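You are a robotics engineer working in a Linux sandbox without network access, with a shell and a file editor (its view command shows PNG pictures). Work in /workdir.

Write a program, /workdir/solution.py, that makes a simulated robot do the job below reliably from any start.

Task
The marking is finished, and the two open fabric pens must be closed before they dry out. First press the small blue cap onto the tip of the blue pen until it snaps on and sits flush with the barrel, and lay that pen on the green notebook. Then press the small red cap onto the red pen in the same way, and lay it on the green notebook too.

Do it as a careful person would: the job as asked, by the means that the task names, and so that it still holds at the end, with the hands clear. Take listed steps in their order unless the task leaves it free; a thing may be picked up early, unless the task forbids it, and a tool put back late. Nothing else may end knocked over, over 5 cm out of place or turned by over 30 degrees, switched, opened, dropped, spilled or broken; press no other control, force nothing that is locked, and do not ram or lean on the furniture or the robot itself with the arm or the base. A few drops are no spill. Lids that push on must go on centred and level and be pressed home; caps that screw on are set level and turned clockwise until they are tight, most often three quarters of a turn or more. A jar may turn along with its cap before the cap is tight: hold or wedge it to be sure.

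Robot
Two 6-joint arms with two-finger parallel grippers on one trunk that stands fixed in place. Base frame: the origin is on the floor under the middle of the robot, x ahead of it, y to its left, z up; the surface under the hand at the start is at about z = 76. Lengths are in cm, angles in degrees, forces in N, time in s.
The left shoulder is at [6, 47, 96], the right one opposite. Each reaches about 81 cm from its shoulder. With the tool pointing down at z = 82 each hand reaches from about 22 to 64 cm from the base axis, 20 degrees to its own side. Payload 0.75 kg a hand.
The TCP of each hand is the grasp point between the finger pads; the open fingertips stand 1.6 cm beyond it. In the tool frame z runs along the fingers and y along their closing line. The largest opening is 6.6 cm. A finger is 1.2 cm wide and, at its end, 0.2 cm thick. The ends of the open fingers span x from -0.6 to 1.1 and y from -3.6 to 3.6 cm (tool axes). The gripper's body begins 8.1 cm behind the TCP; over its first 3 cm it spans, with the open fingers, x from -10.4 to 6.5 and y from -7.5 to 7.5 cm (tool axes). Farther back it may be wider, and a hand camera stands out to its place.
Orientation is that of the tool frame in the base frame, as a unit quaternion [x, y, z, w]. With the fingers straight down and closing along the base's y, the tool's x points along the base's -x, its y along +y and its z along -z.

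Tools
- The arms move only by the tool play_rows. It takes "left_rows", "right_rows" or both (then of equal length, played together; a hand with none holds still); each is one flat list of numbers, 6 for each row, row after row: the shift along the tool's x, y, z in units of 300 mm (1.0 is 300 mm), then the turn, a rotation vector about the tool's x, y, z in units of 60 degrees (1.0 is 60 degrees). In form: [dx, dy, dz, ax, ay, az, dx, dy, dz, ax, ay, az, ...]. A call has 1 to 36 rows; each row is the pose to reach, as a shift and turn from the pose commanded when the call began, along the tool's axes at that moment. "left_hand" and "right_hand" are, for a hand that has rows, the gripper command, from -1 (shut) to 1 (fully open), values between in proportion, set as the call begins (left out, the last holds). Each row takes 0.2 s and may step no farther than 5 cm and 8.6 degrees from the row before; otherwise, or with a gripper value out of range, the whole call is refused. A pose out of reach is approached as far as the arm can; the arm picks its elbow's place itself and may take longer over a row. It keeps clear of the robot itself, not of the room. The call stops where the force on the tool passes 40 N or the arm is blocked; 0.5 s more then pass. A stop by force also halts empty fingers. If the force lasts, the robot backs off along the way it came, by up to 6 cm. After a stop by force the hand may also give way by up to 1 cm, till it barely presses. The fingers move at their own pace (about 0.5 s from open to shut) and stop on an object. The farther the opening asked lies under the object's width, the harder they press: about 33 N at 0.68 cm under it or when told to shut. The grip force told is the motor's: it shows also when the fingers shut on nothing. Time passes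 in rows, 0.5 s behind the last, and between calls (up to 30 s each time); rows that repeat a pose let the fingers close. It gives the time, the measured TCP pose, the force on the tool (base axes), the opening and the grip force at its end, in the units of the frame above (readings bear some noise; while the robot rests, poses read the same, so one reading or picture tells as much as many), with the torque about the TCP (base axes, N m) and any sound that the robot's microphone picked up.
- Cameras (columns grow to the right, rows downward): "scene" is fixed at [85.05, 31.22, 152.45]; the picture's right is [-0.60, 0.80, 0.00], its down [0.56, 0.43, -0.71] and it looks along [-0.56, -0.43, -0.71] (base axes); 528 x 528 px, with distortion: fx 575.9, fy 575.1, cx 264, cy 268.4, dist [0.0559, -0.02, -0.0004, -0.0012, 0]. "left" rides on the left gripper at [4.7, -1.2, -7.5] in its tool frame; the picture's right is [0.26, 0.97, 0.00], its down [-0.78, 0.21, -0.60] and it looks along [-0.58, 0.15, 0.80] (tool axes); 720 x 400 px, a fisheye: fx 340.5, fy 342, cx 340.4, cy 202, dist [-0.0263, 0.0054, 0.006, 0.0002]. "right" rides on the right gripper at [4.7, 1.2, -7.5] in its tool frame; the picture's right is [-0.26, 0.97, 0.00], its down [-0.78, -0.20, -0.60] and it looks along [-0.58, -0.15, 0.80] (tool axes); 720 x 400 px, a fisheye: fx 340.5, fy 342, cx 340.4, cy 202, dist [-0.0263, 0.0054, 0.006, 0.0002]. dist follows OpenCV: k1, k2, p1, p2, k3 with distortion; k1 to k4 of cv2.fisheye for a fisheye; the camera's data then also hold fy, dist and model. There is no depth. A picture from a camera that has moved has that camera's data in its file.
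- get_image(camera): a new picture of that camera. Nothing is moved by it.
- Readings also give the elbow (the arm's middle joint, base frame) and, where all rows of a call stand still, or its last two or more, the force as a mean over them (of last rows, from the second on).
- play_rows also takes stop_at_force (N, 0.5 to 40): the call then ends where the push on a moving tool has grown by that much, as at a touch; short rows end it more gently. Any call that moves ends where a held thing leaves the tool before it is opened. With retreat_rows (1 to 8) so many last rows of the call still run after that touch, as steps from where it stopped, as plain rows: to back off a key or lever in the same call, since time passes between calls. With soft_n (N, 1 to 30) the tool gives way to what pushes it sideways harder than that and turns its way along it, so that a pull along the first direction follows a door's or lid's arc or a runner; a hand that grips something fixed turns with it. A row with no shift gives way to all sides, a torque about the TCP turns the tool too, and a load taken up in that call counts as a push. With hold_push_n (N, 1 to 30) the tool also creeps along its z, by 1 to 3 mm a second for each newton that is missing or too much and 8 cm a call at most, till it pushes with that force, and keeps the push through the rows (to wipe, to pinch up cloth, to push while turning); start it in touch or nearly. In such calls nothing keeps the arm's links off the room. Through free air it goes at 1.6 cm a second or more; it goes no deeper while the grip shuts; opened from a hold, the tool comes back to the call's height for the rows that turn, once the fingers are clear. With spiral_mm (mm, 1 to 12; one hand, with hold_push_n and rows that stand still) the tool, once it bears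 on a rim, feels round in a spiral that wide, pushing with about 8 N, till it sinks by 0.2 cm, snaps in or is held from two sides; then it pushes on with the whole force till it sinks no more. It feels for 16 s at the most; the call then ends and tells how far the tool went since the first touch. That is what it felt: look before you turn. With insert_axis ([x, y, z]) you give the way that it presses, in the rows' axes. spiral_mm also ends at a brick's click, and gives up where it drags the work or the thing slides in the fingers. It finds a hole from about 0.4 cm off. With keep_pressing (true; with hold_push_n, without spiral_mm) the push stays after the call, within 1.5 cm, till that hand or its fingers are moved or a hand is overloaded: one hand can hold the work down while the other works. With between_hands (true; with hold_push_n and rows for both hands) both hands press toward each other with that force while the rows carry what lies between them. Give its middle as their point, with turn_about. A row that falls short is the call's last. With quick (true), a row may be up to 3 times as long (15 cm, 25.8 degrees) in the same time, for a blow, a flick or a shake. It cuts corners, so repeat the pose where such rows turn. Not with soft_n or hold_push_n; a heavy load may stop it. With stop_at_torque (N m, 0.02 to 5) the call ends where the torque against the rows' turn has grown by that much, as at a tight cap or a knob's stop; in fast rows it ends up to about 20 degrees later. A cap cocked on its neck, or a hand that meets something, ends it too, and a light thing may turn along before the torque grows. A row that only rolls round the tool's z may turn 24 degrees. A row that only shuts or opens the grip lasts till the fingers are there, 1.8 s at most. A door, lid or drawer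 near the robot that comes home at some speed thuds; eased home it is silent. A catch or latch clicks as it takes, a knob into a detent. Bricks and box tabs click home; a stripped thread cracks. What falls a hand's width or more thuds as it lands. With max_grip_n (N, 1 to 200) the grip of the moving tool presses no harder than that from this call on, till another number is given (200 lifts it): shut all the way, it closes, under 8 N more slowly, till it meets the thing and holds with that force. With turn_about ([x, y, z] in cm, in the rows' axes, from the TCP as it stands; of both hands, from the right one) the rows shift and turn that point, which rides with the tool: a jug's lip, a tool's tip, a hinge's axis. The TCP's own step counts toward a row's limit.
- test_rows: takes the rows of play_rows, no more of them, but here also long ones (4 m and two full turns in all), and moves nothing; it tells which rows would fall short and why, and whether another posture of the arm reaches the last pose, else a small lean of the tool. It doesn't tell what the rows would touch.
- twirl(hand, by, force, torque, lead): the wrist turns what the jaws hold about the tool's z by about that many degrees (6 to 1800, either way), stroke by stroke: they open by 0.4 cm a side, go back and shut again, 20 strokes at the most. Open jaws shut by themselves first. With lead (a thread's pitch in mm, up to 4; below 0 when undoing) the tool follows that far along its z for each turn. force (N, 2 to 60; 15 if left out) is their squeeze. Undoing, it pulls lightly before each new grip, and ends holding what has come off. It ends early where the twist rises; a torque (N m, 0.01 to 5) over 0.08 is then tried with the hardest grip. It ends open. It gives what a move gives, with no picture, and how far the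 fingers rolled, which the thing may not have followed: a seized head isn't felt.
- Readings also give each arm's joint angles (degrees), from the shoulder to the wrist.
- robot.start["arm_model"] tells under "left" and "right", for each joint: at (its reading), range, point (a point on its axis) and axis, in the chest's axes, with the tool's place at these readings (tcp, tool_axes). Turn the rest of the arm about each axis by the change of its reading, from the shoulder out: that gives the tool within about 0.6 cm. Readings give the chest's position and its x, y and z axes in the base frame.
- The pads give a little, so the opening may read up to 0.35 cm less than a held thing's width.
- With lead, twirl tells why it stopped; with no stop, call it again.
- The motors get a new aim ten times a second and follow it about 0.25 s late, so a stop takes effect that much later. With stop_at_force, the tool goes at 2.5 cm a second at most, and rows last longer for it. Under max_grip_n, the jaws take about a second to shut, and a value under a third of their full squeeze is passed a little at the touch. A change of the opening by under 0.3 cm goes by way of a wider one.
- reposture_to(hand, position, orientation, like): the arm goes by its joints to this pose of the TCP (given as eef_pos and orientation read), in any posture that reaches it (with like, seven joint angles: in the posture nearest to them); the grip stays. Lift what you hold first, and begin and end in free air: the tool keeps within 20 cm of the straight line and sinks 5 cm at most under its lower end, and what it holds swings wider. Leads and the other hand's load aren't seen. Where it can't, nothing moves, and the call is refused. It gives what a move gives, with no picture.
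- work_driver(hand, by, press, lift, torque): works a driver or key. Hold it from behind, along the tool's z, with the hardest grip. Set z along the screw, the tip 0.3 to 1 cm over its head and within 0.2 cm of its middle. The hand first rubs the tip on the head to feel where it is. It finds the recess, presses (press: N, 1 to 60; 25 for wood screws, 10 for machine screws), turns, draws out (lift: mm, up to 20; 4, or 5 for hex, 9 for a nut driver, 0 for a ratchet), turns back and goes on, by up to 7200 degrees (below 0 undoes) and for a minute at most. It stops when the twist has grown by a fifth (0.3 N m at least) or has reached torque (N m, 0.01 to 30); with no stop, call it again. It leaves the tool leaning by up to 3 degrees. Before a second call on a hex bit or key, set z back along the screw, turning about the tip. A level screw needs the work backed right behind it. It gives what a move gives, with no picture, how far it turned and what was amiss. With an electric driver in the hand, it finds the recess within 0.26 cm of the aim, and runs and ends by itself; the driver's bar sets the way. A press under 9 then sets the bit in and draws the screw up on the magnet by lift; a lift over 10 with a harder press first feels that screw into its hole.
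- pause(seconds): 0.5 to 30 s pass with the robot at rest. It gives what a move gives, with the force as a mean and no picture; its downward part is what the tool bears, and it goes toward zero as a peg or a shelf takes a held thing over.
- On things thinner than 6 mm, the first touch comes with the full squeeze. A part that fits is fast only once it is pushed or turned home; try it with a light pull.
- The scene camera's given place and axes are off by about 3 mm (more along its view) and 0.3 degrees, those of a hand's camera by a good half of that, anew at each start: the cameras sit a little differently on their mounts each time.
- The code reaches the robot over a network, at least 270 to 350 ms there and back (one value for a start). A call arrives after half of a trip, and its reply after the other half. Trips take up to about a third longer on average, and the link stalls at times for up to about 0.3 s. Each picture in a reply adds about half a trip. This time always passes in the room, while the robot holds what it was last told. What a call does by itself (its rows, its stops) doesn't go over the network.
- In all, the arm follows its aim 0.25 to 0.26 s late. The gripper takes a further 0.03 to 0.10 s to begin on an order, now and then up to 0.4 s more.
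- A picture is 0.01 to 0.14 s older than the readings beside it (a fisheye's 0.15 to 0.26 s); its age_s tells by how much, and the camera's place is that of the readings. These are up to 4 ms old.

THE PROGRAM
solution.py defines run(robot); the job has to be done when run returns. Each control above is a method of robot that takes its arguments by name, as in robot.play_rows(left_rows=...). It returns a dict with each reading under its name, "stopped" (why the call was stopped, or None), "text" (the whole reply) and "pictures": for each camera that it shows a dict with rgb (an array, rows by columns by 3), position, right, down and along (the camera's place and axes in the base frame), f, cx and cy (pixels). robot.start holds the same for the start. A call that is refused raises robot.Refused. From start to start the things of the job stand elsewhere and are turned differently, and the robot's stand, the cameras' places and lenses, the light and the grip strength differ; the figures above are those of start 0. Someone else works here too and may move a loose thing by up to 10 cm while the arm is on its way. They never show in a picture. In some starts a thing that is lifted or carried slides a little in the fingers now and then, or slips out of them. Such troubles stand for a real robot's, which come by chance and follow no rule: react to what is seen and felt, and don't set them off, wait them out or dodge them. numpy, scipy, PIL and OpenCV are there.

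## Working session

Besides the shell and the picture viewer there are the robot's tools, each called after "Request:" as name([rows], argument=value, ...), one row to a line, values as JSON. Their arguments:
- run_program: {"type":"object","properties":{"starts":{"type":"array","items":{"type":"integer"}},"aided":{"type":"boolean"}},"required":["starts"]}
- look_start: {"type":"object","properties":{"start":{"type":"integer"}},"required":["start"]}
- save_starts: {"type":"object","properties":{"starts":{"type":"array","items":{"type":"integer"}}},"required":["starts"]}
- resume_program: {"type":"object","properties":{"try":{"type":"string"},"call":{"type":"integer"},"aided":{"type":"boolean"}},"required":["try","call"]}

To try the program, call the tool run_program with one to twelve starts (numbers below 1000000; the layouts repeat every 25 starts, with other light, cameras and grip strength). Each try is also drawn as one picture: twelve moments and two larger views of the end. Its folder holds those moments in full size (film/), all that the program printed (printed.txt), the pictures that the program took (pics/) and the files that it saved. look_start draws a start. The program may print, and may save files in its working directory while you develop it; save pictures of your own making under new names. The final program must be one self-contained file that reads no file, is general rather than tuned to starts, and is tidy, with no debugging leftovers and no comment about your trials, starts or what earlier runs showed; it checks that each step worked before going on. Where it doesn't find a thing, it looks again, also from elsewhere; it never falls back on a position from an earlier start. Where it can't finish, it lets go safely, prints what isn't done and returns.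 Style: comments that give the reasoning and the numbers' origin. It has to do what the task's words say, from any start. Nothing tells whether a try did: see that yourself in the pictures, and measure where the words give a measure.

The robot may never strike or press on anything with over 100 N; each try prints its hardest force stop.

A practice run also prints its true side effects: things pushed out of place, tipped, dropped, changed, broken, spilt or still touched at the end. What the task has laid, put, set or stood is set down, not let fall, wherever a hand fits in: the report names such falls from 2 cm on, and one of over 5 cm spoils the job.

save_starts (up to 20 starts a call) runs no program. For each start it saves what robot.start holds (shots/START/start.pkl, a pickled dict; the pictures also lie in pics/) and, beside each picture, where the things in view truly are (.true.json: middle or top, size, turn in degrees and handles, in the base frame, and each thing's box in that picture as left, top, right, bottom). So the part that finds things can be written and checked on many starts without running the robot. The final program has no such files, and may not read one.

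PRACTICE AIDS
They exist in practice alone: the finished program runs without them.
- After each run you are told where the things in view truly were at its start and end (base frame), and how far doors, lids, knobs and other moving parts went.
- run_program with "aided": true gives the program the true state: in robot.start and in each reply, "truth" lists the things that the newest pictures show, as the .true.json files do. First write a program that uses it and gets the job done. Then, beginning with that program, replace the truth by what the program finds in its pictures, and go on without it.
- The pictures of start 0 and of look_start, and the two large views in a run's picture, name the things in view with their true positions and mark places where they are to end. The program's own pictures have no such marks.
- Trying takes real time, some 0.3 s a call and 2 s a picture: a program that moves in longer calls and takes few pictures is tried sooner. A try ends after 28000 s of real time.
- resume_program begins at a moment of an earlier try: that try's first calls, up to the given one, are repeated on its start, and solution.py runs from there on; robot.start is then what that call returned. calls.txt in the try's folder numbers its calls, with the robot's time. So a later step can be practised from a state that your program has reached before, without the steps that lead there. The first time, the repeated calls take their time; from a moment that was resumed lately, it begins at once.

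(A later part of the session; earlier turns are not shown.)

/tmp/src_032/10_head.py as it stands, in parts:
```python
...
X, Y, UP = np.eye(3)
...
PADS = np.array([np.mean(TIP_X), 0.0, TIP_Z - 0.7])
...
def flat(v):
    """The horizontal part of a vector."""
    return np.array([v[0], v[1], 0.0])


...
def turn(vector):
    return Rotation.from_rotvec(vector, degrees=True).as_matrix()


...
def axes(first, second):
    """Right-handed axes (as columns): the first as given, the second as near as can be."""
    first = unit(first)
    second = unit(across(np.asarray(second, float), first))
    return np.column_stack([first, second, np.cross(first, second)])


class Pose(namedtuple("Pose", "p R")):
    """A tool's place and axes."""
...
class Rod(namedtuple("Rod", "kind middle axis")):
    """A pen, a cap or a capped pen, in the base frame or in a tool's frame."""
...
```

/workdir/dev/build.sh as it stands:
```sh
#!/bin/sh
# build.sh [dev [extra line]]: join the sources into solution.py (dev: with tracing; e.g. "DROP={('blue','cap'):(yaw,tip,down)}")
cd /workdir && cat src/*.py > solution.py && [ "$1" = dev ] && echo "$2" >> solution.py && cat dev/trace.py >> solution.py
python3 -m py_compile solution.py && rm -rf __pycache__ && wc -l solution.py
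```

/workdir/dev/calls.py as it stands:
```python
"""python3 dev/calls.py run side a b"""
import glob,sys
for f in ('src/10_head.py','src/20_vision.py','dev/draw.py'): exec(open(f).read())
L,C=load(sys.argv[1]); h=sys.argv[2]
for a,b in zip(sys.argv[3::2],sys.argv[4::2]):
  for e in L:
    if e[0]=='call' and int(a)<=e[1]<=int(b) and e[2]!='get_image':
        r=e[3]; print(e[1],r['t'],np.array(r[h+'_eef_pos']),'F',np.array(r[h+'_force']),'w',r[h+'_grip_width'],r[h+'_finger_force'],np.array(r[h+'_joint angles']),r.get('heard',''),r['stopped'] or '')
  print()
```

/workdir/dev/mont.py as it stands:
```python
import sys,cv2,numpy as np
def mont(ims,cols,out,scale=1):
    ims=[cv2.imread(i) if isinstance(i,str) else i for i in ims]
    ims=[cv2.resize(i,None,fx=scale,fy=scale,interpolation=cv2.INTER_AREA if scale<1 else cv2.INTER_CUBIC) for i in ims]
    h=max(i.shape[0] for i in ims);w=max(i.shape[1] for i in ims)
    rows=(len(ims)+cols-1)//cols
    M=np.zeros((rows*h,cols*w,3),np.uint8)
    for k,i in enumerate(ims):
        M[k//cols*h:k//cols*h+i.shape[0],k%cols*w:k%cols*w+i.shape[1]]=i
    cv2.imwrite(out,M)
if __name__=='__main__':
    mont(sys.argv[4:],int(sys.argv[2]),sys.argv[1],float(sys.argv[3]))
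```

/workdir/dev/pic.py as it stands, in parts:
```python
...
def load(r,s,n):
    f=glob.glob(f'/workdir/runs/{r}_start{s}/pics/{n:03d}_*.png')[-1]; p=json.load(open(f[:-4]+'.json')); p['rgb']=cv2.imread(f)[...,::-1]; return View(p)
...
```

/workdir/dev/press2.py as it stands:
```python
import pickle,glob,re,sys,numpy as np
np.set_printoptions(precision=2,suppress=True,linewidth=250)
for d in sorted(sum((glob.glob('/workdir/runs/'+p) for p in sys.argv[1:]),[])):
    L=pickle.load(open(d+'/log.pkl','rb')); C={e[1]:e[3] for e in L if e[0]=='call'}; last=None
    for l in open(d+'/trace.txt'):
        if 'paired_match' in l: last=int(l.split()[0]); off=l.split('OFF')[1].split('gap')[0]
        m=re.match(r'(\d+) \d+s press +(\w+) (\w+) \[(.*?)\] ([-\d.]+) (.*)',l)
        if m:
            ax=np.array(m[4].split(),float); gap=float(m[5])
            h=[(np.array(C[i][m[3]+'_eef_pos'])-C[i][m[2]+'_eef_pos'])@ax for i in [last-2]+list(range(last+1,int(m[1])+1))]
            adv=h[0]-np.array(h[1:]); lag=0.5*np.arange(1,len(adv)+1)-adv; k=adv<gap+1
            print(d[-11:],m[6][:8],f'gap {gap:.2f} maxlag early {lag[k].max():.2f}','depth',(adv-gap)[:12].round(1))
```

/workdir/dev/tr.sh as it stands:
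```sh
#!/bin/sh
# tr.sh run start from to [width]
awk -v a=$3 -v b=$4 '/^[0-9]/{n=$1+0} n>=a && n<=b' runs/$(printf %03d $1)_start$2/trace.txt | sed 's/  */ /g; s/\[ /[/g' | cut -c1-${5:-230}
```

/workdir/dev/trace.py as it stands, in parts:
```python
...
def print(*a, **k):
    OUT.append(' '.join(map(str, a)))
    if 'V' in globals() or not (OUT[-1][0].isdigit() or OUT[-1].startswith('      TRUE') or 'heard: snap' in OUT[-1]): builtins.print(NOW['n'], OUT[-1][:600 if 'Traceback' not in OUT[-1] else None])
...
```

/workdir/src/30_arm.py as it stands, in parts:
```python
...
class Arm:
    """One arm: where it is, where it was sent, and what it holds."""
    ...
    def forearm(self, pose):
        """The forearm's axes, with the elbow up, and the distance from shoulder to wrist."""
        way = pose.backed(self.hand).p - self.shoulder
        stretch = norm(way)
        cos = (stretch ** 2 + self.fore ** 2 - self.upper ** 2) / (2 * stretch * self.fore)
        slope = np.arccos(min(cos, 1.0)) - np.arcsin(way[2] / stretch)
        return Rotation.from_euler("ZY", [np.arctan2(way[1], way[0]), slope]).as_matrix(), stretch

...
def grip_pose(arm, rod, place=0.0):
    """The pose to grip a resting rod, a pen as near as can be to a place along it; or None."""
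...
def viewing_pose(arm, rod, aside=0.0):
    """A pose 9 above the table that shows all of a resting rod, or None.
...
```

```bash
cd /workdir && dev/tr.sh 35 45 30 85 210 | grep -v TRUE | cut -c1-200; python3 dev/calls.py 035_45 right 33 42; python3 dev/calls.py 035_45 right 76 83; grep -l "robot's body" runs/*/trace.txt
```

```text
33 58s resting_rods view33 blue cap [36.14 -7.25 77.65] 65 -> [cap[21. -0.6 76.54][0.34 0.94 0.01]] 
34 58s held_match view34 pen[2.09 0. 0.92][-1. 0. 0.01] -> [pen[2.15 -0.18 0.97][-1. -0. 0.02] a1.00 f0.98 c88.1, False] gain 0.3
36 64s resting_rods view36 blue cap [21. -0.6 76.54] 14 -> [cap[22.28 -0.26 76.68][-0.36 -0.93 0. ]] 
 !! 37 ["right hand out of reach, approached as far as the arm can: row 1 (row 1: the arm would meet the robot's body; short by 1.8 cm and 0.0 degrees)"]
37 66s settle right P[22.3 -0.21 80.08]z[0. 0. -1.]x[-0.36 -0.93 0. ] [0. 0. 1.] 0.60 3.00 RAISED Shortfall('the right arm cannot get there')
Trying again: the right arm cannot get there.
38 66s held_match view38 pen[2.09 0. 0.92][-1. 0. 0.01] -> [pen[2.13 -0.14 0.96][-1. -0. 0.01] a1.00 f0.98 c87.9, False] gain 0.1
40 69s resting_rods view40 blue cap [22.28 -0.26 76.68] 14 -> [cap[22.29 -0.32 76.7 ][-0.34 -0.94 0. ]] 
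 !! 41 ["right hand out of reach, approached as far as the arm can: row 2 (row 2: the arm would meet the robot's body; short by 0.7 cm and 0.0 degrees)"]
41 71s settle right P[22.31 -0.28 80.1 ]z[0. 0. -1.]x[-0.34 -0.94 0. ] [0. 0. 1.] 0.60 3.00 RAISED Shortfall('the right arm cannot get there')
Trying again: the right arm cannot get there.
43 74s settle left P[41.26 16.29 80.04]z[0. 0.01 -1. ]x[-0. -1. -0.01] -> None tips 78.44 at [41.24 16.18 80.04] lead [-0.12 0.12 -0.66]
53 88s lower left 75.00 -> None tips 76.03 at [41.37 16.01 77.64] lead [-0.12 0.12 -0.66]
55 93s set_down left -> None 
60 99s resting_rods view60 blue pen [41.38 13.92 76.73] 14 -> [pen[41.26 13.9 76.77][0. 1. -0.01]] 
61 102s settle left P[41.26 16.15 80.14]z[0. 0. -1.]x[-0. -1. 0.] -> None tips 78.51 at [41.25 16.18 80.12] lead [-0.11 0.08 -0.64]
62 102s sight left pen[41.26 13.9 76.77][0. 1. -0.01] 0.60 0.30 -> [pen[41.48 13.78 76.78][-0. 1. -0.01], True, [42.56 11.44 87.61]] a1.00 f1.00
63 105s settle left P[41.47 16.03 79.66]z[0. 0. -1.]x[0. -1. 0.] -> None tips 78.08 at [41.52 16.12 79.69] lead [-0.16 -0.01 -0.67]
71 117s lower left -> None tips 76.05 at [41.57 16. 77.66] lead [-0.16 -0.01 -0.67]
72 119s grip left pen[41.48 13.78 76.78][-0. 1. -0.01] -> None held pen[2.18 0. 0.88][-1. 0. 0.01] w0.9
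74 120s held_match view74 pen[2.18 0. 0.88][-1. 0. 0.01] -> [pen[2.15 -0.14 0.89][-1. -0. 0.01] a1.00 f0.98 c80.6, False] gain -10.0
75 120s held_match view75 pen[2.18 0. 0.88][-1. 0. 0.01] -> [pen[2.11 -0.15 0.87][-1. -0. 0.] a1.00 f0.99 c88.8, False] gain 0.2
77 125s resting_rods view77 blue cap [22.29 -0.32 76.7 ] 14 -> [cap[22.19 -0.31 76.77][-0.35 -0.94 0. ]] 
 !! 78 ["right hand out of reach, approached as far as the arm can: row 1 (row 1: the arm would meet the robot's body; short by 3.0 cm and 0.0 degrees)"]
78 127s settle right P[22.2 -0.26 80.17]z[0. 0. -1.]x[-0.35 -0.94 0. ] [0. 0. 1.] 0.60 3.00 RAISED Shortfall('the right arm cannot get there')
Trying again: the right arm cannot get there.
79 127s held_match view79 pen[2.18 0. 0.88][-1. 0. 0.01] -> [pen[2.16 -0.14 0.9 ][-1. -0. 0.01] a1.00 f0.98 c88.2, False] gain 0.0
81 129s resting_rods view81 blue cap [22.19 -0.31 76.77] 14 -> [cap[22.14 -0.29 76.79][-0.34 -0.94 0. ]] 
 !! 82 ["right hand out of reach, approached as far as the arm can: row 1 (row 1: the arm would meet the robot's body; short by 1.8 cm and 0.0 degrees)"]
82 132s settle right P[22.16 -0.24 80.19]z[0. 0. -1.]x[-0.34 -0.94 0. ] [0. 0. 1.] 0.60 3.00 RAISED Shortfall('the right arm cannot get there')
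Trying again: the right arm cannot get there.
84 135s settle left P[41.26 16.07 80. ]z[0. 0.01 -1. ]x[-0. -1. -0.01] -> None tips 78.53 at [41.32 15.9 80.14] lead [-0.22 0.17 -0.82]
35 63.6 [17.1  -2.07 85.22] F [ -2.4 -15.4  -0.4] w 6.59 0.1 [76.4 29.   0.  89.1 -0.6 61.7  6.5]  
37 66.0 [17.61 -1.84 84.81] F [ -3.8 -15.1   0.1] w 3.01 0.0 [75.8 30.1  0.  88.2 -0.6 61.7  6. ]  
39 68.7 [23.16 -3.41 84.91] F [ -6.4 -14.7  -0.2] w 6.59 0.0 [68.4 30.3  0.  87.6  0.2 62.  -0.9]  
41 70.8 [22.04 -1.34 82.93] F [ -5.1 -14.7   2.1] w 3.01 0.1 [70.6 35.   0.  83.3  0.3 62.   0.2]  
42 72.0 [22.04 -1.28 82.94] F [ -3.3 -13.    2.7] w 3.01 0.1 [70.6 35.1  0.  83.2  0.3 62.   0.2]  

76 124.8 [20.28 -2.39 84.88] F [ -2.7 -15.2  -0.3] w 6.59 0.1 [72.2 30.3  0.  87.6  0.  61.9  2.4]  
78 127.1 [20.27 -2.35 84.84] F [ -3.9 -12.3   2.3] w 3.01 0.0 [72.3 30.4  0.  87.5  0.  62.   2.4]  
80 129.3 [18.03 -1.61 84.84] F [ -3.  -14.7   1.3] w 6.59 0.1 [75.2 30.5  0.  87.3  0.  62.   5.2]  
82 131.7 [18.03 -1.4  84.78] F [ -5.3 -15.7   0.5] w 3.01 0.1 [75.2 31.   0.  86.5  0.  62.5  5.3]  
83 133.0 [18.04 -1.38 84.79] F [ -3.4 -13.4   0.2] w 3.01 0.1 [75.2 31.1  0.  86.5  0.  62.5  5.3]  

runs/012_start8/trace.txt
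runs/035_start45/trace.txt
```

```bash
cd /workdir && python3 dev/press2.py '035*' | grep -v "True"; dev/tr.sh 35 44 180 330 210 | grep -v settle | cut -c1-200
```

```text
035_start36 -> False gap 1.31 maxlag early 1.88 depth [-0.6 -0.3 -0.3 -0.2 -0.2 -0.2]
035_start36 -> False gap 1.32 maxlag early 1.60 depth [-0.7 -0.2 -0.   0.   0.1  0.1]
035_start41 RAISED S gap 1.23 maxlag early 0.98 depth [-0.6 -0.1  0.2  0.3  0.3  1.   1.8  2.2  2.8  3.2  3.2  3.3]
035_start41 -> False gap 1.08 maxlag early 1.75 depth [-0.6 -0.1  0.1  0.1  0.2  0.2]
035_start42 RAISED S gap 1.17 maxlag early 0.28 depth [-0.7 -0.2  0.1  0.6  1.1  1.6  2.1  2.7  3.   3.   3.   3.1]
035_start42 -> False gap 1.20 maxlag early 1.85 depth [-0.7 -0.2 -0.1 -0.1 -0.1 -0.1]
035_start44 -> False gap 1.23 maxlag early 1.63 depth [-0.6 -0.1  0.1  0.1  0.1  0.1]
035_start44 RAISED S gap 1.23 maxlag early 0.02 depth [-0.6 -0.1  0.4  0.7  1.2  1.8  2.3  2.4  2.4  2.5  2.5  2.5]
035_start44 RAISED S gap 1.02 maxlag early 0.21 depth [-0.5 -0.1  0.3  0.8  1.2  1.7  2.3  2.6  3.   3.   3.   3.1]
035_start46 -> False gap 1.32 maxlag early 1.69 depth [-0.9 -0.4 -0.1 -0.  -0.  -0. ]
180 319s press left right [-0.11 -0.1 0.99] 1.23 -> False 
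Trying again: the nib has not gone into the cap.
 TRUE [('red fab', [34.4, 0.7, 88.5], -95.0, 6), ('pen cap', [29.7, -29.6, 97.1], -52.0, 93)]
183 325s held_match view183 pen[2.15 0. 1.36][-1. 0. 0.01] -> [pen[2.04 -0.24 1.4 ][-1. -0. -0.01] a0.99 f0.97 c49.6, False] gain 0.5
196 350s lower right 75.00 -> None tips 76.00 at [34.55 -7.73 77.6 ] lead [-0.13 -0.13 -0.65]
198 354s set_down right -> None 
 TRUE [('red fab', [28.1, 20.3, 90.3], -148.0, 91), ('pen cap', [34.5, -7.1, 76.6], -107.0, 90)]
202 362s resting_rods view202 red cap [34.5 -7.71 76.6 ] 14 -> [cap[34.64 -8.09 76.71][0.96 -0.26 0.01]] 
204 366s sight right cap[34.64 -8.09 76.71][-0.96 0.26 -0.01] 0.60 0.30 -> [cap[35. -7.98 77.03][-0.96 0.26 0. ], True, [38.81 -10.49 87.67]] a1.00 f0.93
214 381s lower right -> None tips 76.03 at [35.08 -7.87 77.65] lead [-0.16 -0.17 -0.63]
215 383s grip right cap[35. -7.98 77.03][-0.96 0.26 0. ] -> None held cap[-0.05 0. 0.59][-1. 0. -0.01] w0.91
 TRUE [('red fab', [25.9, 27.5, 89.6], -144.0, 92), ('pen cap', [33.5, -0.9, 104.1], -167.0, 7)]
219 391s held_match view219 cap[-0.05 0. 0.59][-1. 0. -0.01] -> [cap[-0.17 0.22 0.48][-0.98 0. -0.2 ] a0.98 f0.96 c51.4, True] gain 3.4
 TRUE [('pen cap', [33.5, -0.9, 104.0], -167.0, 7)]
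221 397s held_match view221 pen[2.15 0. 1.36][-1. 0. 0.01] -> [pen[2.05 -0.26 1.41][-1. -0.01 -0.01] a0.99 f0.96 c58.9, False] gain 0.4
 TRUE [('pen cap', [29.6, -7.4, 96.9], -167.0, 3)]
 TRUE [('pen cap', [29.6, -7.4, 96.8], -167.0, 3)]
224 401s paired_match 2.40 -> [1.02 2.13 -1.52 0.02 0.07 0. ] a0.00 f0.00 a0.98 f0.93 OFF [-4.86 -8.76 0.91] gap -1.25 ang [-2.76 -8.38 0.19]
 TRUE [('pen cap', [34.7, 1.5, 98.8], -167.0, 3)]
 TRUE [('pen cap', [34.7, 1.4, 98.8], -167.0, 3)]
227 407s paired_match 1.40 -> [0.27 0.93 -1.43 -0.2 -0.05 -0. ] a0.98 f0.43 a0.99 f0.90 OFF [1.01 1.39 0.27] gap 1.06 ang [11.16 2.62 1.31]
 TRUE [('red fab', [34.4, 0.5, 89.0], -95.0, 6), ('pen cap', [33.3, -0.2, 98.6], -169.0, 9)]
231 414s paired_match 0.40 -> [0.13 1.12 -1.6 -0.26 -0.04 -0. ] a0.92 f0.35 a0.97 f0.92 OFF [0.19 -0.15 0.04] gap 1.42 ang [1.92 0.51 0.48]
 TRUE [('pen cap', [33.1, -0.1, 98.3], -169.0, 12)]
235 422s paired_match 0.40 -> [0.09 1.25 -1.72 -0.26 -0.03 -0. ] a0.88 f0.26 a0.96 f0.95 OFF [0. 0.01 0. ] gap 1.23 ang [-0.75 0.09 -0.19]
259 481s press left right [-0.25 -0.05 0.97] 1.23 RAISED Setback('the cap did not snap on')
Trying again: the cap did not snap on.
 TRUE [('red fab', [34.5, 0.5, 87.2], -96.0, 6), ('pen cap', [29.7, -29.5, 98.2], 126.0, 88)]
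262 488s held_match view262 pen[2.15 0. 1.36][-1. 0. 0.01] -> [pen[2.18 -0.28 1.47][-1. 0. -0.01] a0.98 f0.96 c49.6, False] gain 1.4
 TRUE [('red fab', [24.8, 30.4, 89.5], -133.0, 86), ('pen cap', [33.6, -1.0, 103.7], -169.0, 11)]
265 498s held_match view265 cap[-0.17 0.22 0.48][-0.98 0. -0.2 ] -> [cap[-0.26 0.16 0.45][-0.98 0.01 -0.21] a0.97 f0.96 c55.6, False] gain 0.7
 TRUE [('red fab', [34.6, 0.5, 88.6], -96.0, 7), ('pen cap', [33.6, -0.9, 103.8], -169.0, 11)]
267 503s held_match view267 pen[2.15 0. 1.36][-1. 0. 0.01] -> [pen[2.18 -0.26 1.46][-1. 0. -0.01] a0.96 f0.96 c72.4, False] gain 1.0
 TRUE [('red fab', [34.6, 0.4, 88.7], -96.0, 7), ('pen cap', [30.0, -7.2, 97.3], -169.0, 9)]
 TRUE [('pen cap', [29.9, -7.2, 97.3], -169.0, 9)]
270 507s paired_match 2.40 -> [-0.99 -0.61 -2.11 -0.02 0.13 0. ] a0.00 f0.00 a0.98 f0.94 OFF [-2.59 -5.87 0.87] gap -0.10 ang [1.87 -8.69 0.84]
 TRUE [('red fab', [34.7, 0.3, 88.7], -96.0, 7), ('pen cap', [33.2, -0.7, 98.4], -169.0, 10)]
 TRUE [('pen cap', [33.2, -0.8, 98.4], -169.0, 10)]
273 513s paired_match 1.40 -> [0.04 0.63 -2.03 -0.02 0.02 -0. ] a0.93 f0.25 a0.98 f0.97 OFF [-0.3 -0.64 0.02] gap 1.58 ang [2.12 -2.26 0.13]
 TRUE [('pen cap', [33.5, 0.0, 98.0], -170.0, 10)]
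276 518s paired_match 0.40 -> [0.11 0.64 -1.8 -0.04 -0. -0. ] a0.99 f0.31 a1.00 f0.99 OFF [0. -0.09 0. ] gap 1.02 ang [2.8 1.8 0.06]
301 579s press left right [-0.09 0.05 0.99] 1.02 RAISED Setback('the cap did not snap on')
 !! 302 ['stopped in row 7 (right hand): the force on the tool passed its limit at 40 N (the readings are from after the stop); the commanded pose is now the measured one']
Trying again: the right arm was stopped on its way.
 TRUE [('red fab', [34.8, 0.0, 89.5], -92.0, 7), ('pen cap', [33.7, -0.8, 94.6], -171.0, 11)]
303 581s held_match view303 pen[2.15 0. 1.36][-1. 0. 0.01] -> [pen[2.23 -0.27 1.46][-1. -0. 0.] a0.96 f0.85 c85.4, False] gain 0.9
 !! 304 ['stopped in row 6 (left hand): the held thing left the tool; the commanded pose is now the measured one']
Trying again: the left hand has lost what it held.
 TRUE [('red fab', [34.6, 1.1, 89.7], -94.0, 12), ('pen cap', [33.5, -0.7, 94.9], -169.0, 5)]
305 584s resting_rods view305 red pen [37.74 -7.76 76.49] 65 -> [pen[53.39 -19.51 76.7 ][-0.54 0.82 -0.2 ]] 
 TRUE [('red fab', [26.1, -31.4, 94.8], -102.0, 59), ('pen cap', [29.7, -29.4, 98.5], 138.0, 75)]
308 593s resting_rods view308 red pen [37.74 -7.76 76.49] 65 -> [pen[42.72 -67.99 76.98][-0.96 0.13 -0.23]] 
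317 611s lower right 75.00 -> None tips 76.19 at [34.87 -7.62 77.79] lead [0.1 -0.26 -0.59]
319 614s set_down right -> None 
 TRUE [('blue fa', [50.0, -10.8, 77.9], -114.0, 89), ('red fab', [39.0, -8.5, 77.4], 103.0, 100)]
324 628s resting_rods view324 red pen [42.72 -67.99 76.98] 14 -> [] 
Trying again: the red pen is not where it was seen.
325 628s resting_rods view325 red pen [37.74 -7.76 76.49] 65 -> [pen[40.16 -9.44 76.59][0.92 -0.37 0.09]] 
 TRUE [('pen cap', [31.0, -11.9, 76.6], -119.0, 90)]
328 636s resting_rods view328 red pen [40.16 -9.44 76.59] 14 -> [pen[39.72 -8.93 77.06][-0.95 0.3 -0.1 ]] 
```

```bash
cd /workdir && dev/build.sh && awk 'length>100' solution.py; grep -nE "DROP|pickle|open\(|truth|trace" solution.py; python3 -m pyflakes solution.py 2>&1 | head; md5sum solution.py
```

```text
1391 solution.py
python3.13: No module named pyflakes
ef15812ed031d988530b58c5f0bdb766  solution.py
```

Request:
run_program(starts=[107,108,109,110,111,112,113,114,115,116,117,130])

```text
start 107: the program ran to its end; ended at 307 s after 191 calls; force stops 0; side effects: none; picture: runs/036_start107/film.png
truly, at the start (base frame, cm): blue fabric pen middle [41.3, 13.7, 76.5], turned -3.0 degrees; notebook middle [49.0, -4.9, 76.6], turned 180.0 degrees; red fabric pen middle [33.3, 13.7, 76.5], turned -3.0 degrees; pen cap middle [37.0, -7.0, 77.7], turned -90.0 degrees; pen cap middle [31.0, -7.0, 77.7], turned -90.0 degrees; pocket welt piece middle [67.0, -12.0, 76.1], its own corners [[58.0, -7.0, 76.0], [58.0, -17.0, 76.0], [76.0, -17.0, 76.1], [76.0, -7.0, 76.0]], 100% lying open; pattern weight middle [59.0, 23.5, 77.5], turned -90.0 degrees; pattern weight middle [66.5, 23.7, 77.5], turned -70.0 degrees
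truly, at the end (base frame, cm): blue fabric pen middle [46.3, -5.1, 77.9], turned 17.0 degrees; notebook middle [49.0, -4.9, 76.6], turned 180.0 degrees; red fabric pen middle [50.1, -5.1, 77.9], turned 17.0 degrees; pattern weight middle [59.0, 23.5, 77.5], turned -90.0 degrees; pen cap middle [44.6, 0.4, 77.9], turned 17.0 degrees; pen cap middle [48.4, 0.4, 77.9], turned 15.0 degrees; pattern weight middle [66.5, 23.7, 77.5], turned -70.0 degrees
Both pens are capped and lie on the notebook.

start 108: the program ran to its end; ended at 310 s after 195 calls; force stops 0; side effects: none; picture: runs/036_start108/film.png
truly, at the start (base frame, cm): blue fabric pen middle [41.3, 13.7, 76.5], turned -3.0 degrees; notebook middle [50.0, -15.3, 76.7], turned -92.0 degrees; red fabric pen middle [33.3, 13.7, 76.5], turned -3.0 degrees; pen cap middle [31.0, -7.0, 77.7], turned -90.0 degrees; pen cap middle [37.0, -7.0, 77.7], turned -90.0 degrees; pattern weight middle [59.0, 23.5, 77.5], turned -90.0 degrees; pocket welt piece middle [67.0, -12.0, 76.1], its own corners [[58.0, -7.0, 76.0], [58.0, -17.0, 76.0], [76.0, -17.0, 76.1], [76.0, -7.0, 76.0]], 100% lying open; pattern weight middle [66.5, 23.7, 77.5], turned -70.0 degrees
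truly, at the end (base frame, cm): blue fabric pen middle [50.7, -15.2, 77.9], turned -112.0 degrees; notebook middle [50.0, -15.3, 76.7], turned -92.0 degrees; red fabric pen middle [50.2, -19.1, 77.9], turned -111.0 degrees; pen cap middle [55.7, -21.1, 78.0], turned -114.0 degrees; pen cap middle [56.1, -17.3, 78.0], turned -113.0 degrees; pattern weight middle [59.0, 23.5, 77.5], turned -90.0 degrees; pattern weight middle [66.5, 23.7, 77.5], turned -70.0 degrees
Both pens are capped and lie on the notebook.

start 109: the program ran to its end; ended at 316 s after 188 calls; force stops 0; side effects: none; picture: runs/036_start109/film.png
truly, at the start (base frame, cm): blue fabric pen middle [41.3, 13.7, 76.5], turned -3.0 degrees; notebook middle [48.0, -17.6, 76.7], turned -95.0 degrees; red fabric pen middle [33.3, 13.7, 76.5], turned -3.0 degrees; pen cap middle [37.0, -7.0, 77.7], turned -90.0 degrees; pen cap middle [31.0, -7.0, 77.7], turned -90.0 degrees; pattern weight middle [59.0, 23.5, 77.5], turned -90.0 degrees; pattern weight middle [66.5, 23.7, 77.5], turned -70.0 degrees; pocket welt piece middle [67.0, -12.0, 76.1], its own corners [[58.0, -7.0, 76.0], [58.0, -17.0, 76.0], [76.0, -17.0, 76.1], [76.0, -7.0, 76.0]], 100% lying open; pattern weight middle [74.0, 23.3, 77.5], turned -50.0 degrees
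truly, at the end (base frame, cm): blue fabric pen middle [48.3, -16.0, 77.9], turned -112.0 degrees; notebook middle [48.0, -17.6, 76.7], turned -95.0 degrees; red fabric pen middle [48.2, -20.0, 77.9], turned -113.0 degrees; pen cap middle [53.5, -22.2, 78.0], turned -113.0 degrees; pen cap middle [53.7, -18.1, 78.0], turned -113.0 degrees; pattern weight middle [59.0, 23.5, 77.5], turned -90.0 degrees; pattern weight middle [66.5, 23.7, 77.5], turned -70.0 degrees
Both pens are capped and lie on the notebook.

start 110: the program ran to its end; ended at 320 s after 190 calls; force stops 0; side effects: none; picture: runs/036_start110/film.png
truly, at the start (base frame, cm): blue fabric pen middle [46.3, 8.7, 76.5], turned -3.0 degrees; notebook middle [55.6, -20.6, 76.7], turned 98.0 degrees; red fabric pen middle [38.3, 8.7, 76.5], turned -3.0 degrees; pen cap middle [36.0, -12.0, 77.7], turned -90.0 degrees; pen cap middle [42.0, -12.0, 77.7], turned -90.0 degrees; pattern weight middle [64.0, 18.5, 77.5], turned -90.0 degrees
truly, at the end (base frame, cm): blue fabric pen middle [55.7, -22.3, 77.9], turned -75.0 degrees; notebook middle [55.6, -20.6, 76.7], turned 98.0 degrees; red fabric pen middle [55.1, -18.3, 77.9], turned -71.0 degrees; pen cap middle [61.1, -20.4, 78.0], turned -74.0 degrees; pen cap middle [60.6, -16.3, 78.0], turned -71.0 degrees; pattern weight middle [64.0, 18.5, 77.5], turned -90.0 degrees
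Both pens are capped and lie on the notebook.

start 111: the program ran to its end; ended at 319 s after 187 calls; force stops 0; side effects: none; picture: runs/036_start111/film.png
truly, at the start (base frame, cm): blue fabric pen middle [46.3, 18.7, 76.5], turned -3.0 degrees; notebook middle [43.8, -18.8, 76.6], turned 21.0 degrees; red fabric pen middle [38.3, 18.7, 76.5], turned -3.0 degrees; pen cap middle [36.0, -2.0, 77.7], turned -90.0 degrees; pen cap middle [42.0, -2.0, 77.7], turned -90.0 degrees; pattern weight middle [64.0, 28.5, 77.5], turned -90.0 degrees; pattern weight middle [71.5, 28.7, 77.5], turned -70.0 degrees
truly, at the end (base frame, cm): blue fabric pen middle [46.9, -18.4, 77.9], turned 39.0 degrees; notebook middle [43.8, -18.8, 76.6], turned 21.0 degrees; red fabric pen middle [43.3, -19.3, 77.9], turned 38.0 degrees; pen cap middle [39.7, -14.8, 77.9], turned 38.0 degrees; pen cap middle [43.3, -13.9, 77.9], turned 39.0 degrees; pattern weight middle [64.0, 28.5, 77.5], turned -90.0 degrees
Both pens are capped and lie on the notebook.

start 112: the program ran to its end; ended at 338 s after 197 calls; force stops 0; side effects: none; picture: runs/036_start112/film.png
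truly, at the start (base frame, cm): blue fabric pen middle [41.3, 8.7, 76.5], turned -3.0 degrees; notebook middle [50.1, -18.0, 76.6], turned 1.0 degrees; red fabric pen middle [33.3, 8.7, 76.5], turned -3.0 degrees; pen cap middle [37.0, -12.0, 77.7], turned -90.0 degrees; pen cap middle [31.0, -12.0, 77.7], turned -90.0 degrees; pattern weight middle [59.0, 18.5, 77.5], turned -90.0 degrees; pocket welt piece middle [67.0, -17.0, 76.1], its own corners [[58.0, -12.0, 76.0], [58.0, -22.0, 76.0], [76.0, -22.0, 76.1], [76.0, -12.0, 76.0]], 100% lying open; pattern weight middle [66.5, 18.7, 77.5], turned -70.0 degrees
truly, at the end (base frame, cm): blue fabric pen middle [52.7, -18.3, 77.9], turned -12.0 degrees; notebook middle [50.1, -18.0, 76.6], turned 0.0 degrees; red fabric pen middle [48.8, -18.3, 77.9], turned 16.0 degrees; pen cap middle [47.1, -12.8, 78.0], turned 16.0 degrees; pen cap middle [51.0, -12.7, 77.9], turned 16.0 degrees; pattern weight middle [59.0, 18.5, 77.5], turned -90.0 degrees; pattern weight middle [66.5, 18.7, 77.5], turned -70.0 degrees; pocket welt piece middle [67.0, -17.0, 76.1], its own corners [[58.0, -12.0, 76.0], [58.0, -22.0, 76.0], [76.0, -22.0, 76.1], [76.0, -12.0, 76.0]], 100% lying open
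Both pens are capped and lie on the notebook.

start 113: the program ran to its end; ended at 337 s after 205 calls; force stops 0; side effects: none; picture: runs/036_start113/film.png
truly, at the start (base frame, cm): blue fabric pen middle [41.3, 3.7, 76.5], turned -3.0 degrees; notebook middle [48.5, -19.1, 76.6], turned 4.0 degrees; red fabric pen middle [33.3, 3.7, 76.5], turned -3.0 degrees; pen cap middle [37.0, -17.0, 77.7], turned -90.0 degrees; pen cap middle [31.0, -17.0, 77.7], turned -90.0 degrees; pattern weight middle [59.0, 13.5, 77.5], turned -90.0 degrees; pocket welt piece middle [67.0, -22.0, 76.1], its own corners [[58.0, -17.0, 76.0], [58.0, -27.0, 76.0], [76.0, -27.0, 76.1], [76.0, -17.0, 76.0]], 100% lying open; pattern weight middle [66.5, 13.7, 77.5], turned -70.0 degrees
truly, at the end (base frame, cm): blue fabric pen middle [51.3, -19.5, 77.9], turned 20.0 degrees; notebook middle [48.5, -19.1, 76.6], turned 4.0 degrees; red fabric pen middle [47.4, -19.6, 77.9], turned 20.0 degrees; pen cap middle [45.4, -14.2, 77.9], turned 19.0 degrees; pen cap middle [49.2, -14.1, 77.9], turned 20.0 degrees; pattern weight middle [59.0, 13.5, 77.5], turned -90.0 degrees; pocket welt piece middle [67.0, -22.0, 76.1], its own corners [[58.0, -17.0, 76.0], [58.0, -27.0, 76.0], [76.0, -27.0, 76.1], [76.0, -17.0, 76.0]], 100% lying open
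Trying again: the blue pen is not before the left hand.
Both pens are capped and lie on the notebook.

start 114: the program ran to its end; ended at 343 s after 206 calls; force stops 0; side effects: none; picture: runs/036_start114/film.png
truly, at the start (base frame, cm): blue fabric pen middle [41.3, 13.7, 76.5], turned -3.0 degrees; notebook middle [50.1, -14.4, 76.7], turned 94.0 degrees; red fabric pen middle [33.3, 13.7, 76.5], turned -3.0 degrees; pen cap middle [31.0, -7.0, 77.7], turned -90.0 degrees; pen cap middle [37.0, -7.0, 77.7], turned -90.0 degrees; pattern weight middle [59.0, 23.5, 77.5], turned -90.0 degrees; pocket welt piece middle [67.0, -12.0, 76.1], its own corners [[58.0, -7.0, 76.0], [58.0, -17.0, 76.0], [76.0, -17.0, 76.1], [76.0, -7.0, 76.0]], 100% lying open; pattern weight middle [66.5, 23.7, 77.5], turned -70.0 degrees
truly, at the end (base frame, cm): blue fabric pen middle [49.4, -15.8, 77.9], turned -75.0 degrees; notebook middle [50.1, -14.4, 76.7], turned 94.0 degrees; red fabric pen middle [49.4, -12.3, 77.9], turned -74.0 degrees; pen cap middle [54.9, -14.2, 78.0], turned -77.0 degrees; pattern weight middle [59.0, 23.5, 77.5], turned -90.0 degrees; pen cap middle [55.0, -10.8, 78.0], turned -75.0 degrees; pattern weight middle [66.5, 23.7, 77.5], turned -70.0 degrees
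Both pens are capped and lie on the notebook.

start 115: the program ran to its end; ended at 484 s after 282 calls; force stops 0; side effects: none; picture: runs/036_start115/film.png
truly, at the start (base frame, cm): blue fabric pen middle [46.3, 8.7, 76.5], turned -3.0 degrees; notebook middle [55.3, -20.8, 76.7], turned -83.0 degrees; red fabric pen middle [38.3, 8.7, 76.5], turned -3.0 degrees; pen cap middle [36.0, -12.0, 77.7], turned -90.0 degrees; pen cap middle [42.0, -12.0, 77.7], turned -90.0 degrees; pocket welt piece middle [72.0, -17.0, 76.1], its own corners [[63.0, -12.0, 76.0], [63.0, -22.0, 76.0], [81.0, -22.0, 76.1], [81.0, -12.0, 76.0]], 100% lying open
truly, at the end (base frame, cm): blue fabric pen middle [54.5, -24.1, 77.9], turned -63.0 degrees; notebook middle [55.3, -20.8, 76.7], turned -83.0 degrees; red fabric pen middle [54.2, -19.8, 77.9], turned -63.0 degrees; pen cap middle [59.6, -21.4, 78.0], turned -63.0 degrees; pen cap middle [59.4, -17.2, 78.0], turned -64.0 degrees; pattern weight middle [64.0, 18.5, 77.5], turned -90.0 degrees
Trying again: the pen has slid in the fingers.
Trying again: the right hand missed the pen.
Both pens are capped and lie on the notebook.

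start 116: the program ran to its end; ended at 345 s after 198 calls; force stops 0; side effects: none; picture: runs/036_start116/film.png
truly, at the start (base frame, cm): blue fabric pen middle [41.3, 13.7, 76.5], turned -3.0 degrees; notebook middle [51.4, -15.4, 76.7], turned -77.0 degrees; red fabric pen middle [33.3, 13.7, 76.5], turned -3.0 degrees; pen cap middle [37.0, -7.0, 77.7], turned -90.0 degrees; pen cap middle [31.0, -7.0, 77.7], turned -90.0 degrees; pattern weight middle [59.0, 23.5, 77.5], turned -90.0 degrees; pocket welt piece middle [67.0, -12.0, 76.1], its own corners [[58.0, -7.0, 76.0], [58.0, -17.0, 76.0], [76.0, -17.0, 76.1], [76.0, -7.0, 76.0]], 100% lying open
truly, at the end (base frame, cm): blue fabric pen middle [51.4, -18.9, 77.9], turned -62.0 degrees; notebook middle [51.4, -15.4, 76.7], turned -77.0 degrees; red fabric pen middle [50.9, -14.4, 77.9], turned -61.0 degrees; pen cap middle [56.5, -16.1, 78.0], turned -62.0 degrees; pattern weight middle [59.0, 23.5, 77.5], turned -90.0 degrees; pen cap middle [56.0, -11.6, 78.0], turned -62.0 degrees; pattern weight middle [66.5, 23.7, 77.5], turned -70.0 degrees
Both pens are capped and lie on the notebook.

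start 117: the program ran to its end; ended at 314 s after 189 calls; force stops 0; side effects: none; picture: runs/036_start117/film.png
truly, at the start (base frame, cm): blue fabric pen middle [41.3, 13.7, 76.5], turned -3.0 degrees; notebook middle [49.0, -18.2, 76.7], turned -90.0 degrees; red fabric pen middle [33.3, 13.7, 76.5], turned -3.0 degrees; pen cap middle [37.0, -7.0, 77.7], turned -90.0 degrees; pen cap middle [31.0, -7.0, 77.7], turned -90.0 degrees; pocket welt piece middle [67.0, -12.0, 76.1], its own corners [[58.0, -7.0, 76.0], [58.0, -17.0, 76.0], [76.0, -17.0, 76.1], [76.0, -7.0, 76.0]], 100% lying open; pattern weight middle [59.0, 23.5, 77.5], turned -90.0 degrees
truly, at the end (base frame, cm): blue fabric pen middle [48.7, -21.2, 77.9], turned 118.0 degrees; notebook middle [49.0, -18.2, 76.7], turned -90.0 degrees; red fabric pen middle [49.1, -17.6, 77.9], turned -77.0 degrees; pen cap middle [54.3, -19.7, 78.0], turned 107.0 degrees; pen cap middle [54.7, -16.3, 78.0], turned -77.0 degrees; pattern weight middle [66.5, 23.7, 77.5], turned -70.0 degrees
Both pens are capped and lie on the notebook.

start 130: the program ran to its end; ended at 29 s after 10 calls; force stops 0; side effects: none; picture: runs/036_start130/film.png
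truly, at the start (base frame, cm): blue fabric pen middle [74.3, -40.6, 76.5], turned -48.0 degrees; notebook middle [63.6, -68.2, 76.7], turned -128.0 degrees; red fabric pen middle [68.6, -35.0, 76.5], turned -48.0 degrees; pen cap middle [52.3, -48.1, 77.7], turned -135.0 degrees; pen cap middle [56.6, -52.3, 77.7], turned -135.0 degrees
truly, at the end (base frame, cm): blue fabric pen middle [83.6, -38.2, 76.5], turned -48.0 degrees; notebook middle [63.6, -68.2, 76.7], turned -128.0 degrees; red fabric pen middle [68.6, -35.0, 76.5], turned -48.0 degrees; pen cap middle [52.3, -48.1, 77.7], turned -135.0 degrees; pen cap middle [56.6, -52.3, 77.7], turned -135.0 degrees
Trying again: the right hand cannot reach the pen.
Trying again: the blue pen is not where it was seen.
Trying again: the blue pen is not where it was seen.
Trying again: the blue pen is not where it was seen.
Trying again: the blue pen is not where it was seen.
Trying again: the blue pen is not where it was seen.
Trying again: the blue pen is not where it was seen.
Trying again: the blue pen is not where it was seen.
Trying again: the blue pen is not where it was seen.
Giving up: the blue pen is not where it was seen. Not done: cap the blue pen; lay the blue pen on the notebook; cap the red pen; lay the red pen on the notebook; see that the blue pen still lies there.
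```

View /workdir/runs/036_start130/film.png

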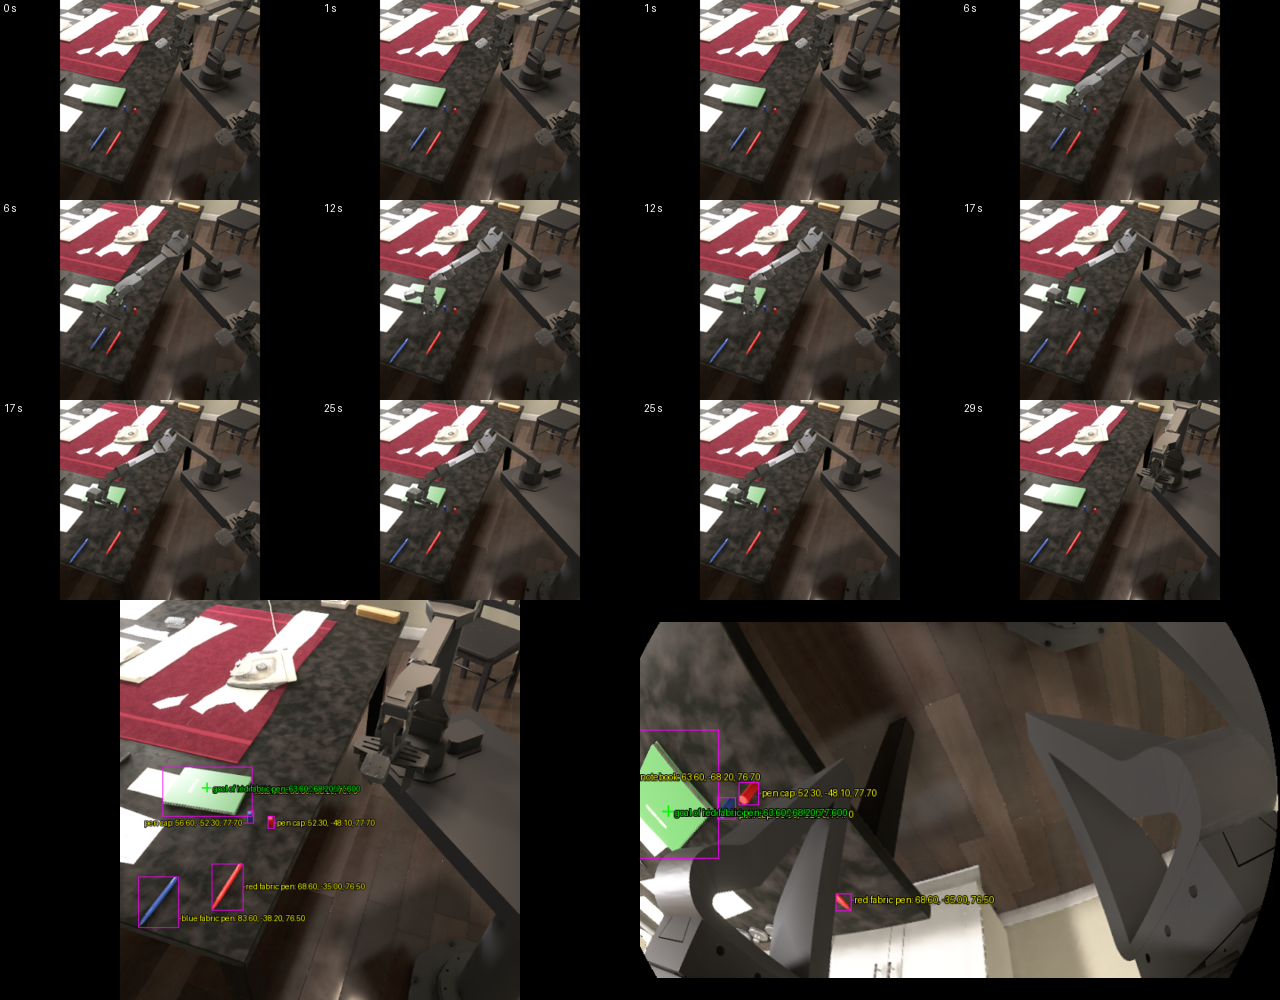

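```bash
cd /workdir && cp solution.py /tmp/solution_036.py && cp -r src /tmp/src_036 && cat runs/036_start130/calls.txt; ls runs/036_start130/pics; ls dev
```

```text
1 0.7 s get_image
2 6.0 s play_rows
3 6.3 s get_image
4 11.8 s play_rows
5 14.6 s play_rows
6 14.9 s get_image
7 17.0 s play_rows
8 17.3 s get_image
9 24.5 s play_rows
10 28.4 s play_rows
000_left.json
000_left.png
000_right.json
000_right.png
000_scene.json
000_scene.png
001_scene.json
001_scene.png
004_right.json
004_right.png
008_right.json
008_right.png
011_right.json
011_right.png
base.py
build.sh
calls.py
cam.py
capgrips.py
depth2.py
draw.py
e1.py
e2.py
e3.py
e4.py
e5.py
e6.py
e7.py
e8.py
e9.py
excess.py
exp.sh
fall.py
fine.py
fits.py
fric.py
full.py
green.py
kin.py
lay.py
masks.py
mkset.py
mock.py
mont.py
mouth.py
mouth2.py
mouthdata.py
moved.py
moves.py
pic.py
press.py
press2.py
solution_run013.py
solution_run018.py
solution_run019.py
solution_run024.py
solution_run027.py
solution_run029.py
solution_run030.py
st0.py
sub.py
t_capped.py
t_depth.py
t_held.py
t_pair.py
t_reach.py
t_rest.py
t_rest2.py
t_scene.py
touch.py
tr.sh
trace.py
vision_outline.py
welt.py
```

```bash
cd /workdir
cp /tmp/solution_036.py dev/solution_run036.py
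cat > dev/t_far.py <<'EOF'
import glob,sys,pickle,types
for f in sorted(glob.glob('src/*.py')): exec(open(f).read())
np.set_printoptions(precision=1,suppress=True,linewidth=160)
st=pickle.load(open('shots/5/start.pkl','rb')); robot=types.SimpleNamespace(start=st)
arm=Arm(robot,dict(st),'right'); print(arm.shoulder,arm.upper,arm.fore,arm.hand, st['arm_model']['right']['range'])
ax=turn(42*UP)@X
for ang in (-40,-20,0,20,40,60,90):
    rod=Rod('pen',np.array([74.3,-40.6,76.55])+10*turn(ang*UP)@X,ax); out=[]
    R0=axes(-flat(rod.axis),np.cross(UP,rod.axis))
    for lean,at,rolls,skews in ((45,-5,(-21,21),(-14,14)),(45,-6,(-21,21),(-14,14)),(50,-6,(-21,21),(-14,14)),(55,-6,(-21,21),(-14,14)),(50,-6,(-14,14),(-28,28)),(55,-6,(-7,7),(-28,28)),(55,-6,(0,),(-28,28))):
        out.append(min(arm.forearm(Pose(rod.at(at)-R@PADS,R))[1] for R in (R0@turn(s*UP)@turn(r*X)@turn(-lean*Y) for r in rolls for s in skews)))
    print(ang,np.array(out),bool(grip_pose(arm,rod)),bool(viewing_pose(arm,rod)))
EOF
python3 dev/t_far.py; ls runs/036_start107/film; python3 dev/mont.py /tmp/m.png 3 1 $(ls runs/036_start107/film/*.png | sed -n '2p;3p;4p;5p') $(ls runs/036_start130/film/*.png | sed -n '5p;9p')
```

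```text
[  6. -47.  96.] 30.58236419899547 29.995241289244532 19.98062561583095 [[-175.0, 175.0], [-104.0, 70.0], [0.0, 0.0], [2.0, 178.0], [-175.0, 175.0], [-105.0, 126.0], [-175.0, 175.0]]
-40 [57.4 56.8 56.1 55.7 55.9 55.6 56.2] True True
-20 [58.9 58.2 57.6 57.1 57.5 57.1 57.5] False True
0 [59.5 58.8 58.  57.4 58.1 57.6 57.9] False True
20 [59.1 58.3 57.5 56.9 57.7 57.  57.3] False True
40 [57.6 56.8 56.  55.3 56.4 55.6 55.8] True True
60 [55.4 54.5 53.6 52.9 54.1 53.3 53.4] True True
90 [50.8 49.9 49.  48.3 49.6 48.6 48.7] True True
00_0s.png
01_18s.png
02_37s.png
03_61s.png
04_79s.png
05_102s.png
06_125s.png
07_152s.png
08_182s.png
09_227s.png
10_268s.png
11_307s.png
```

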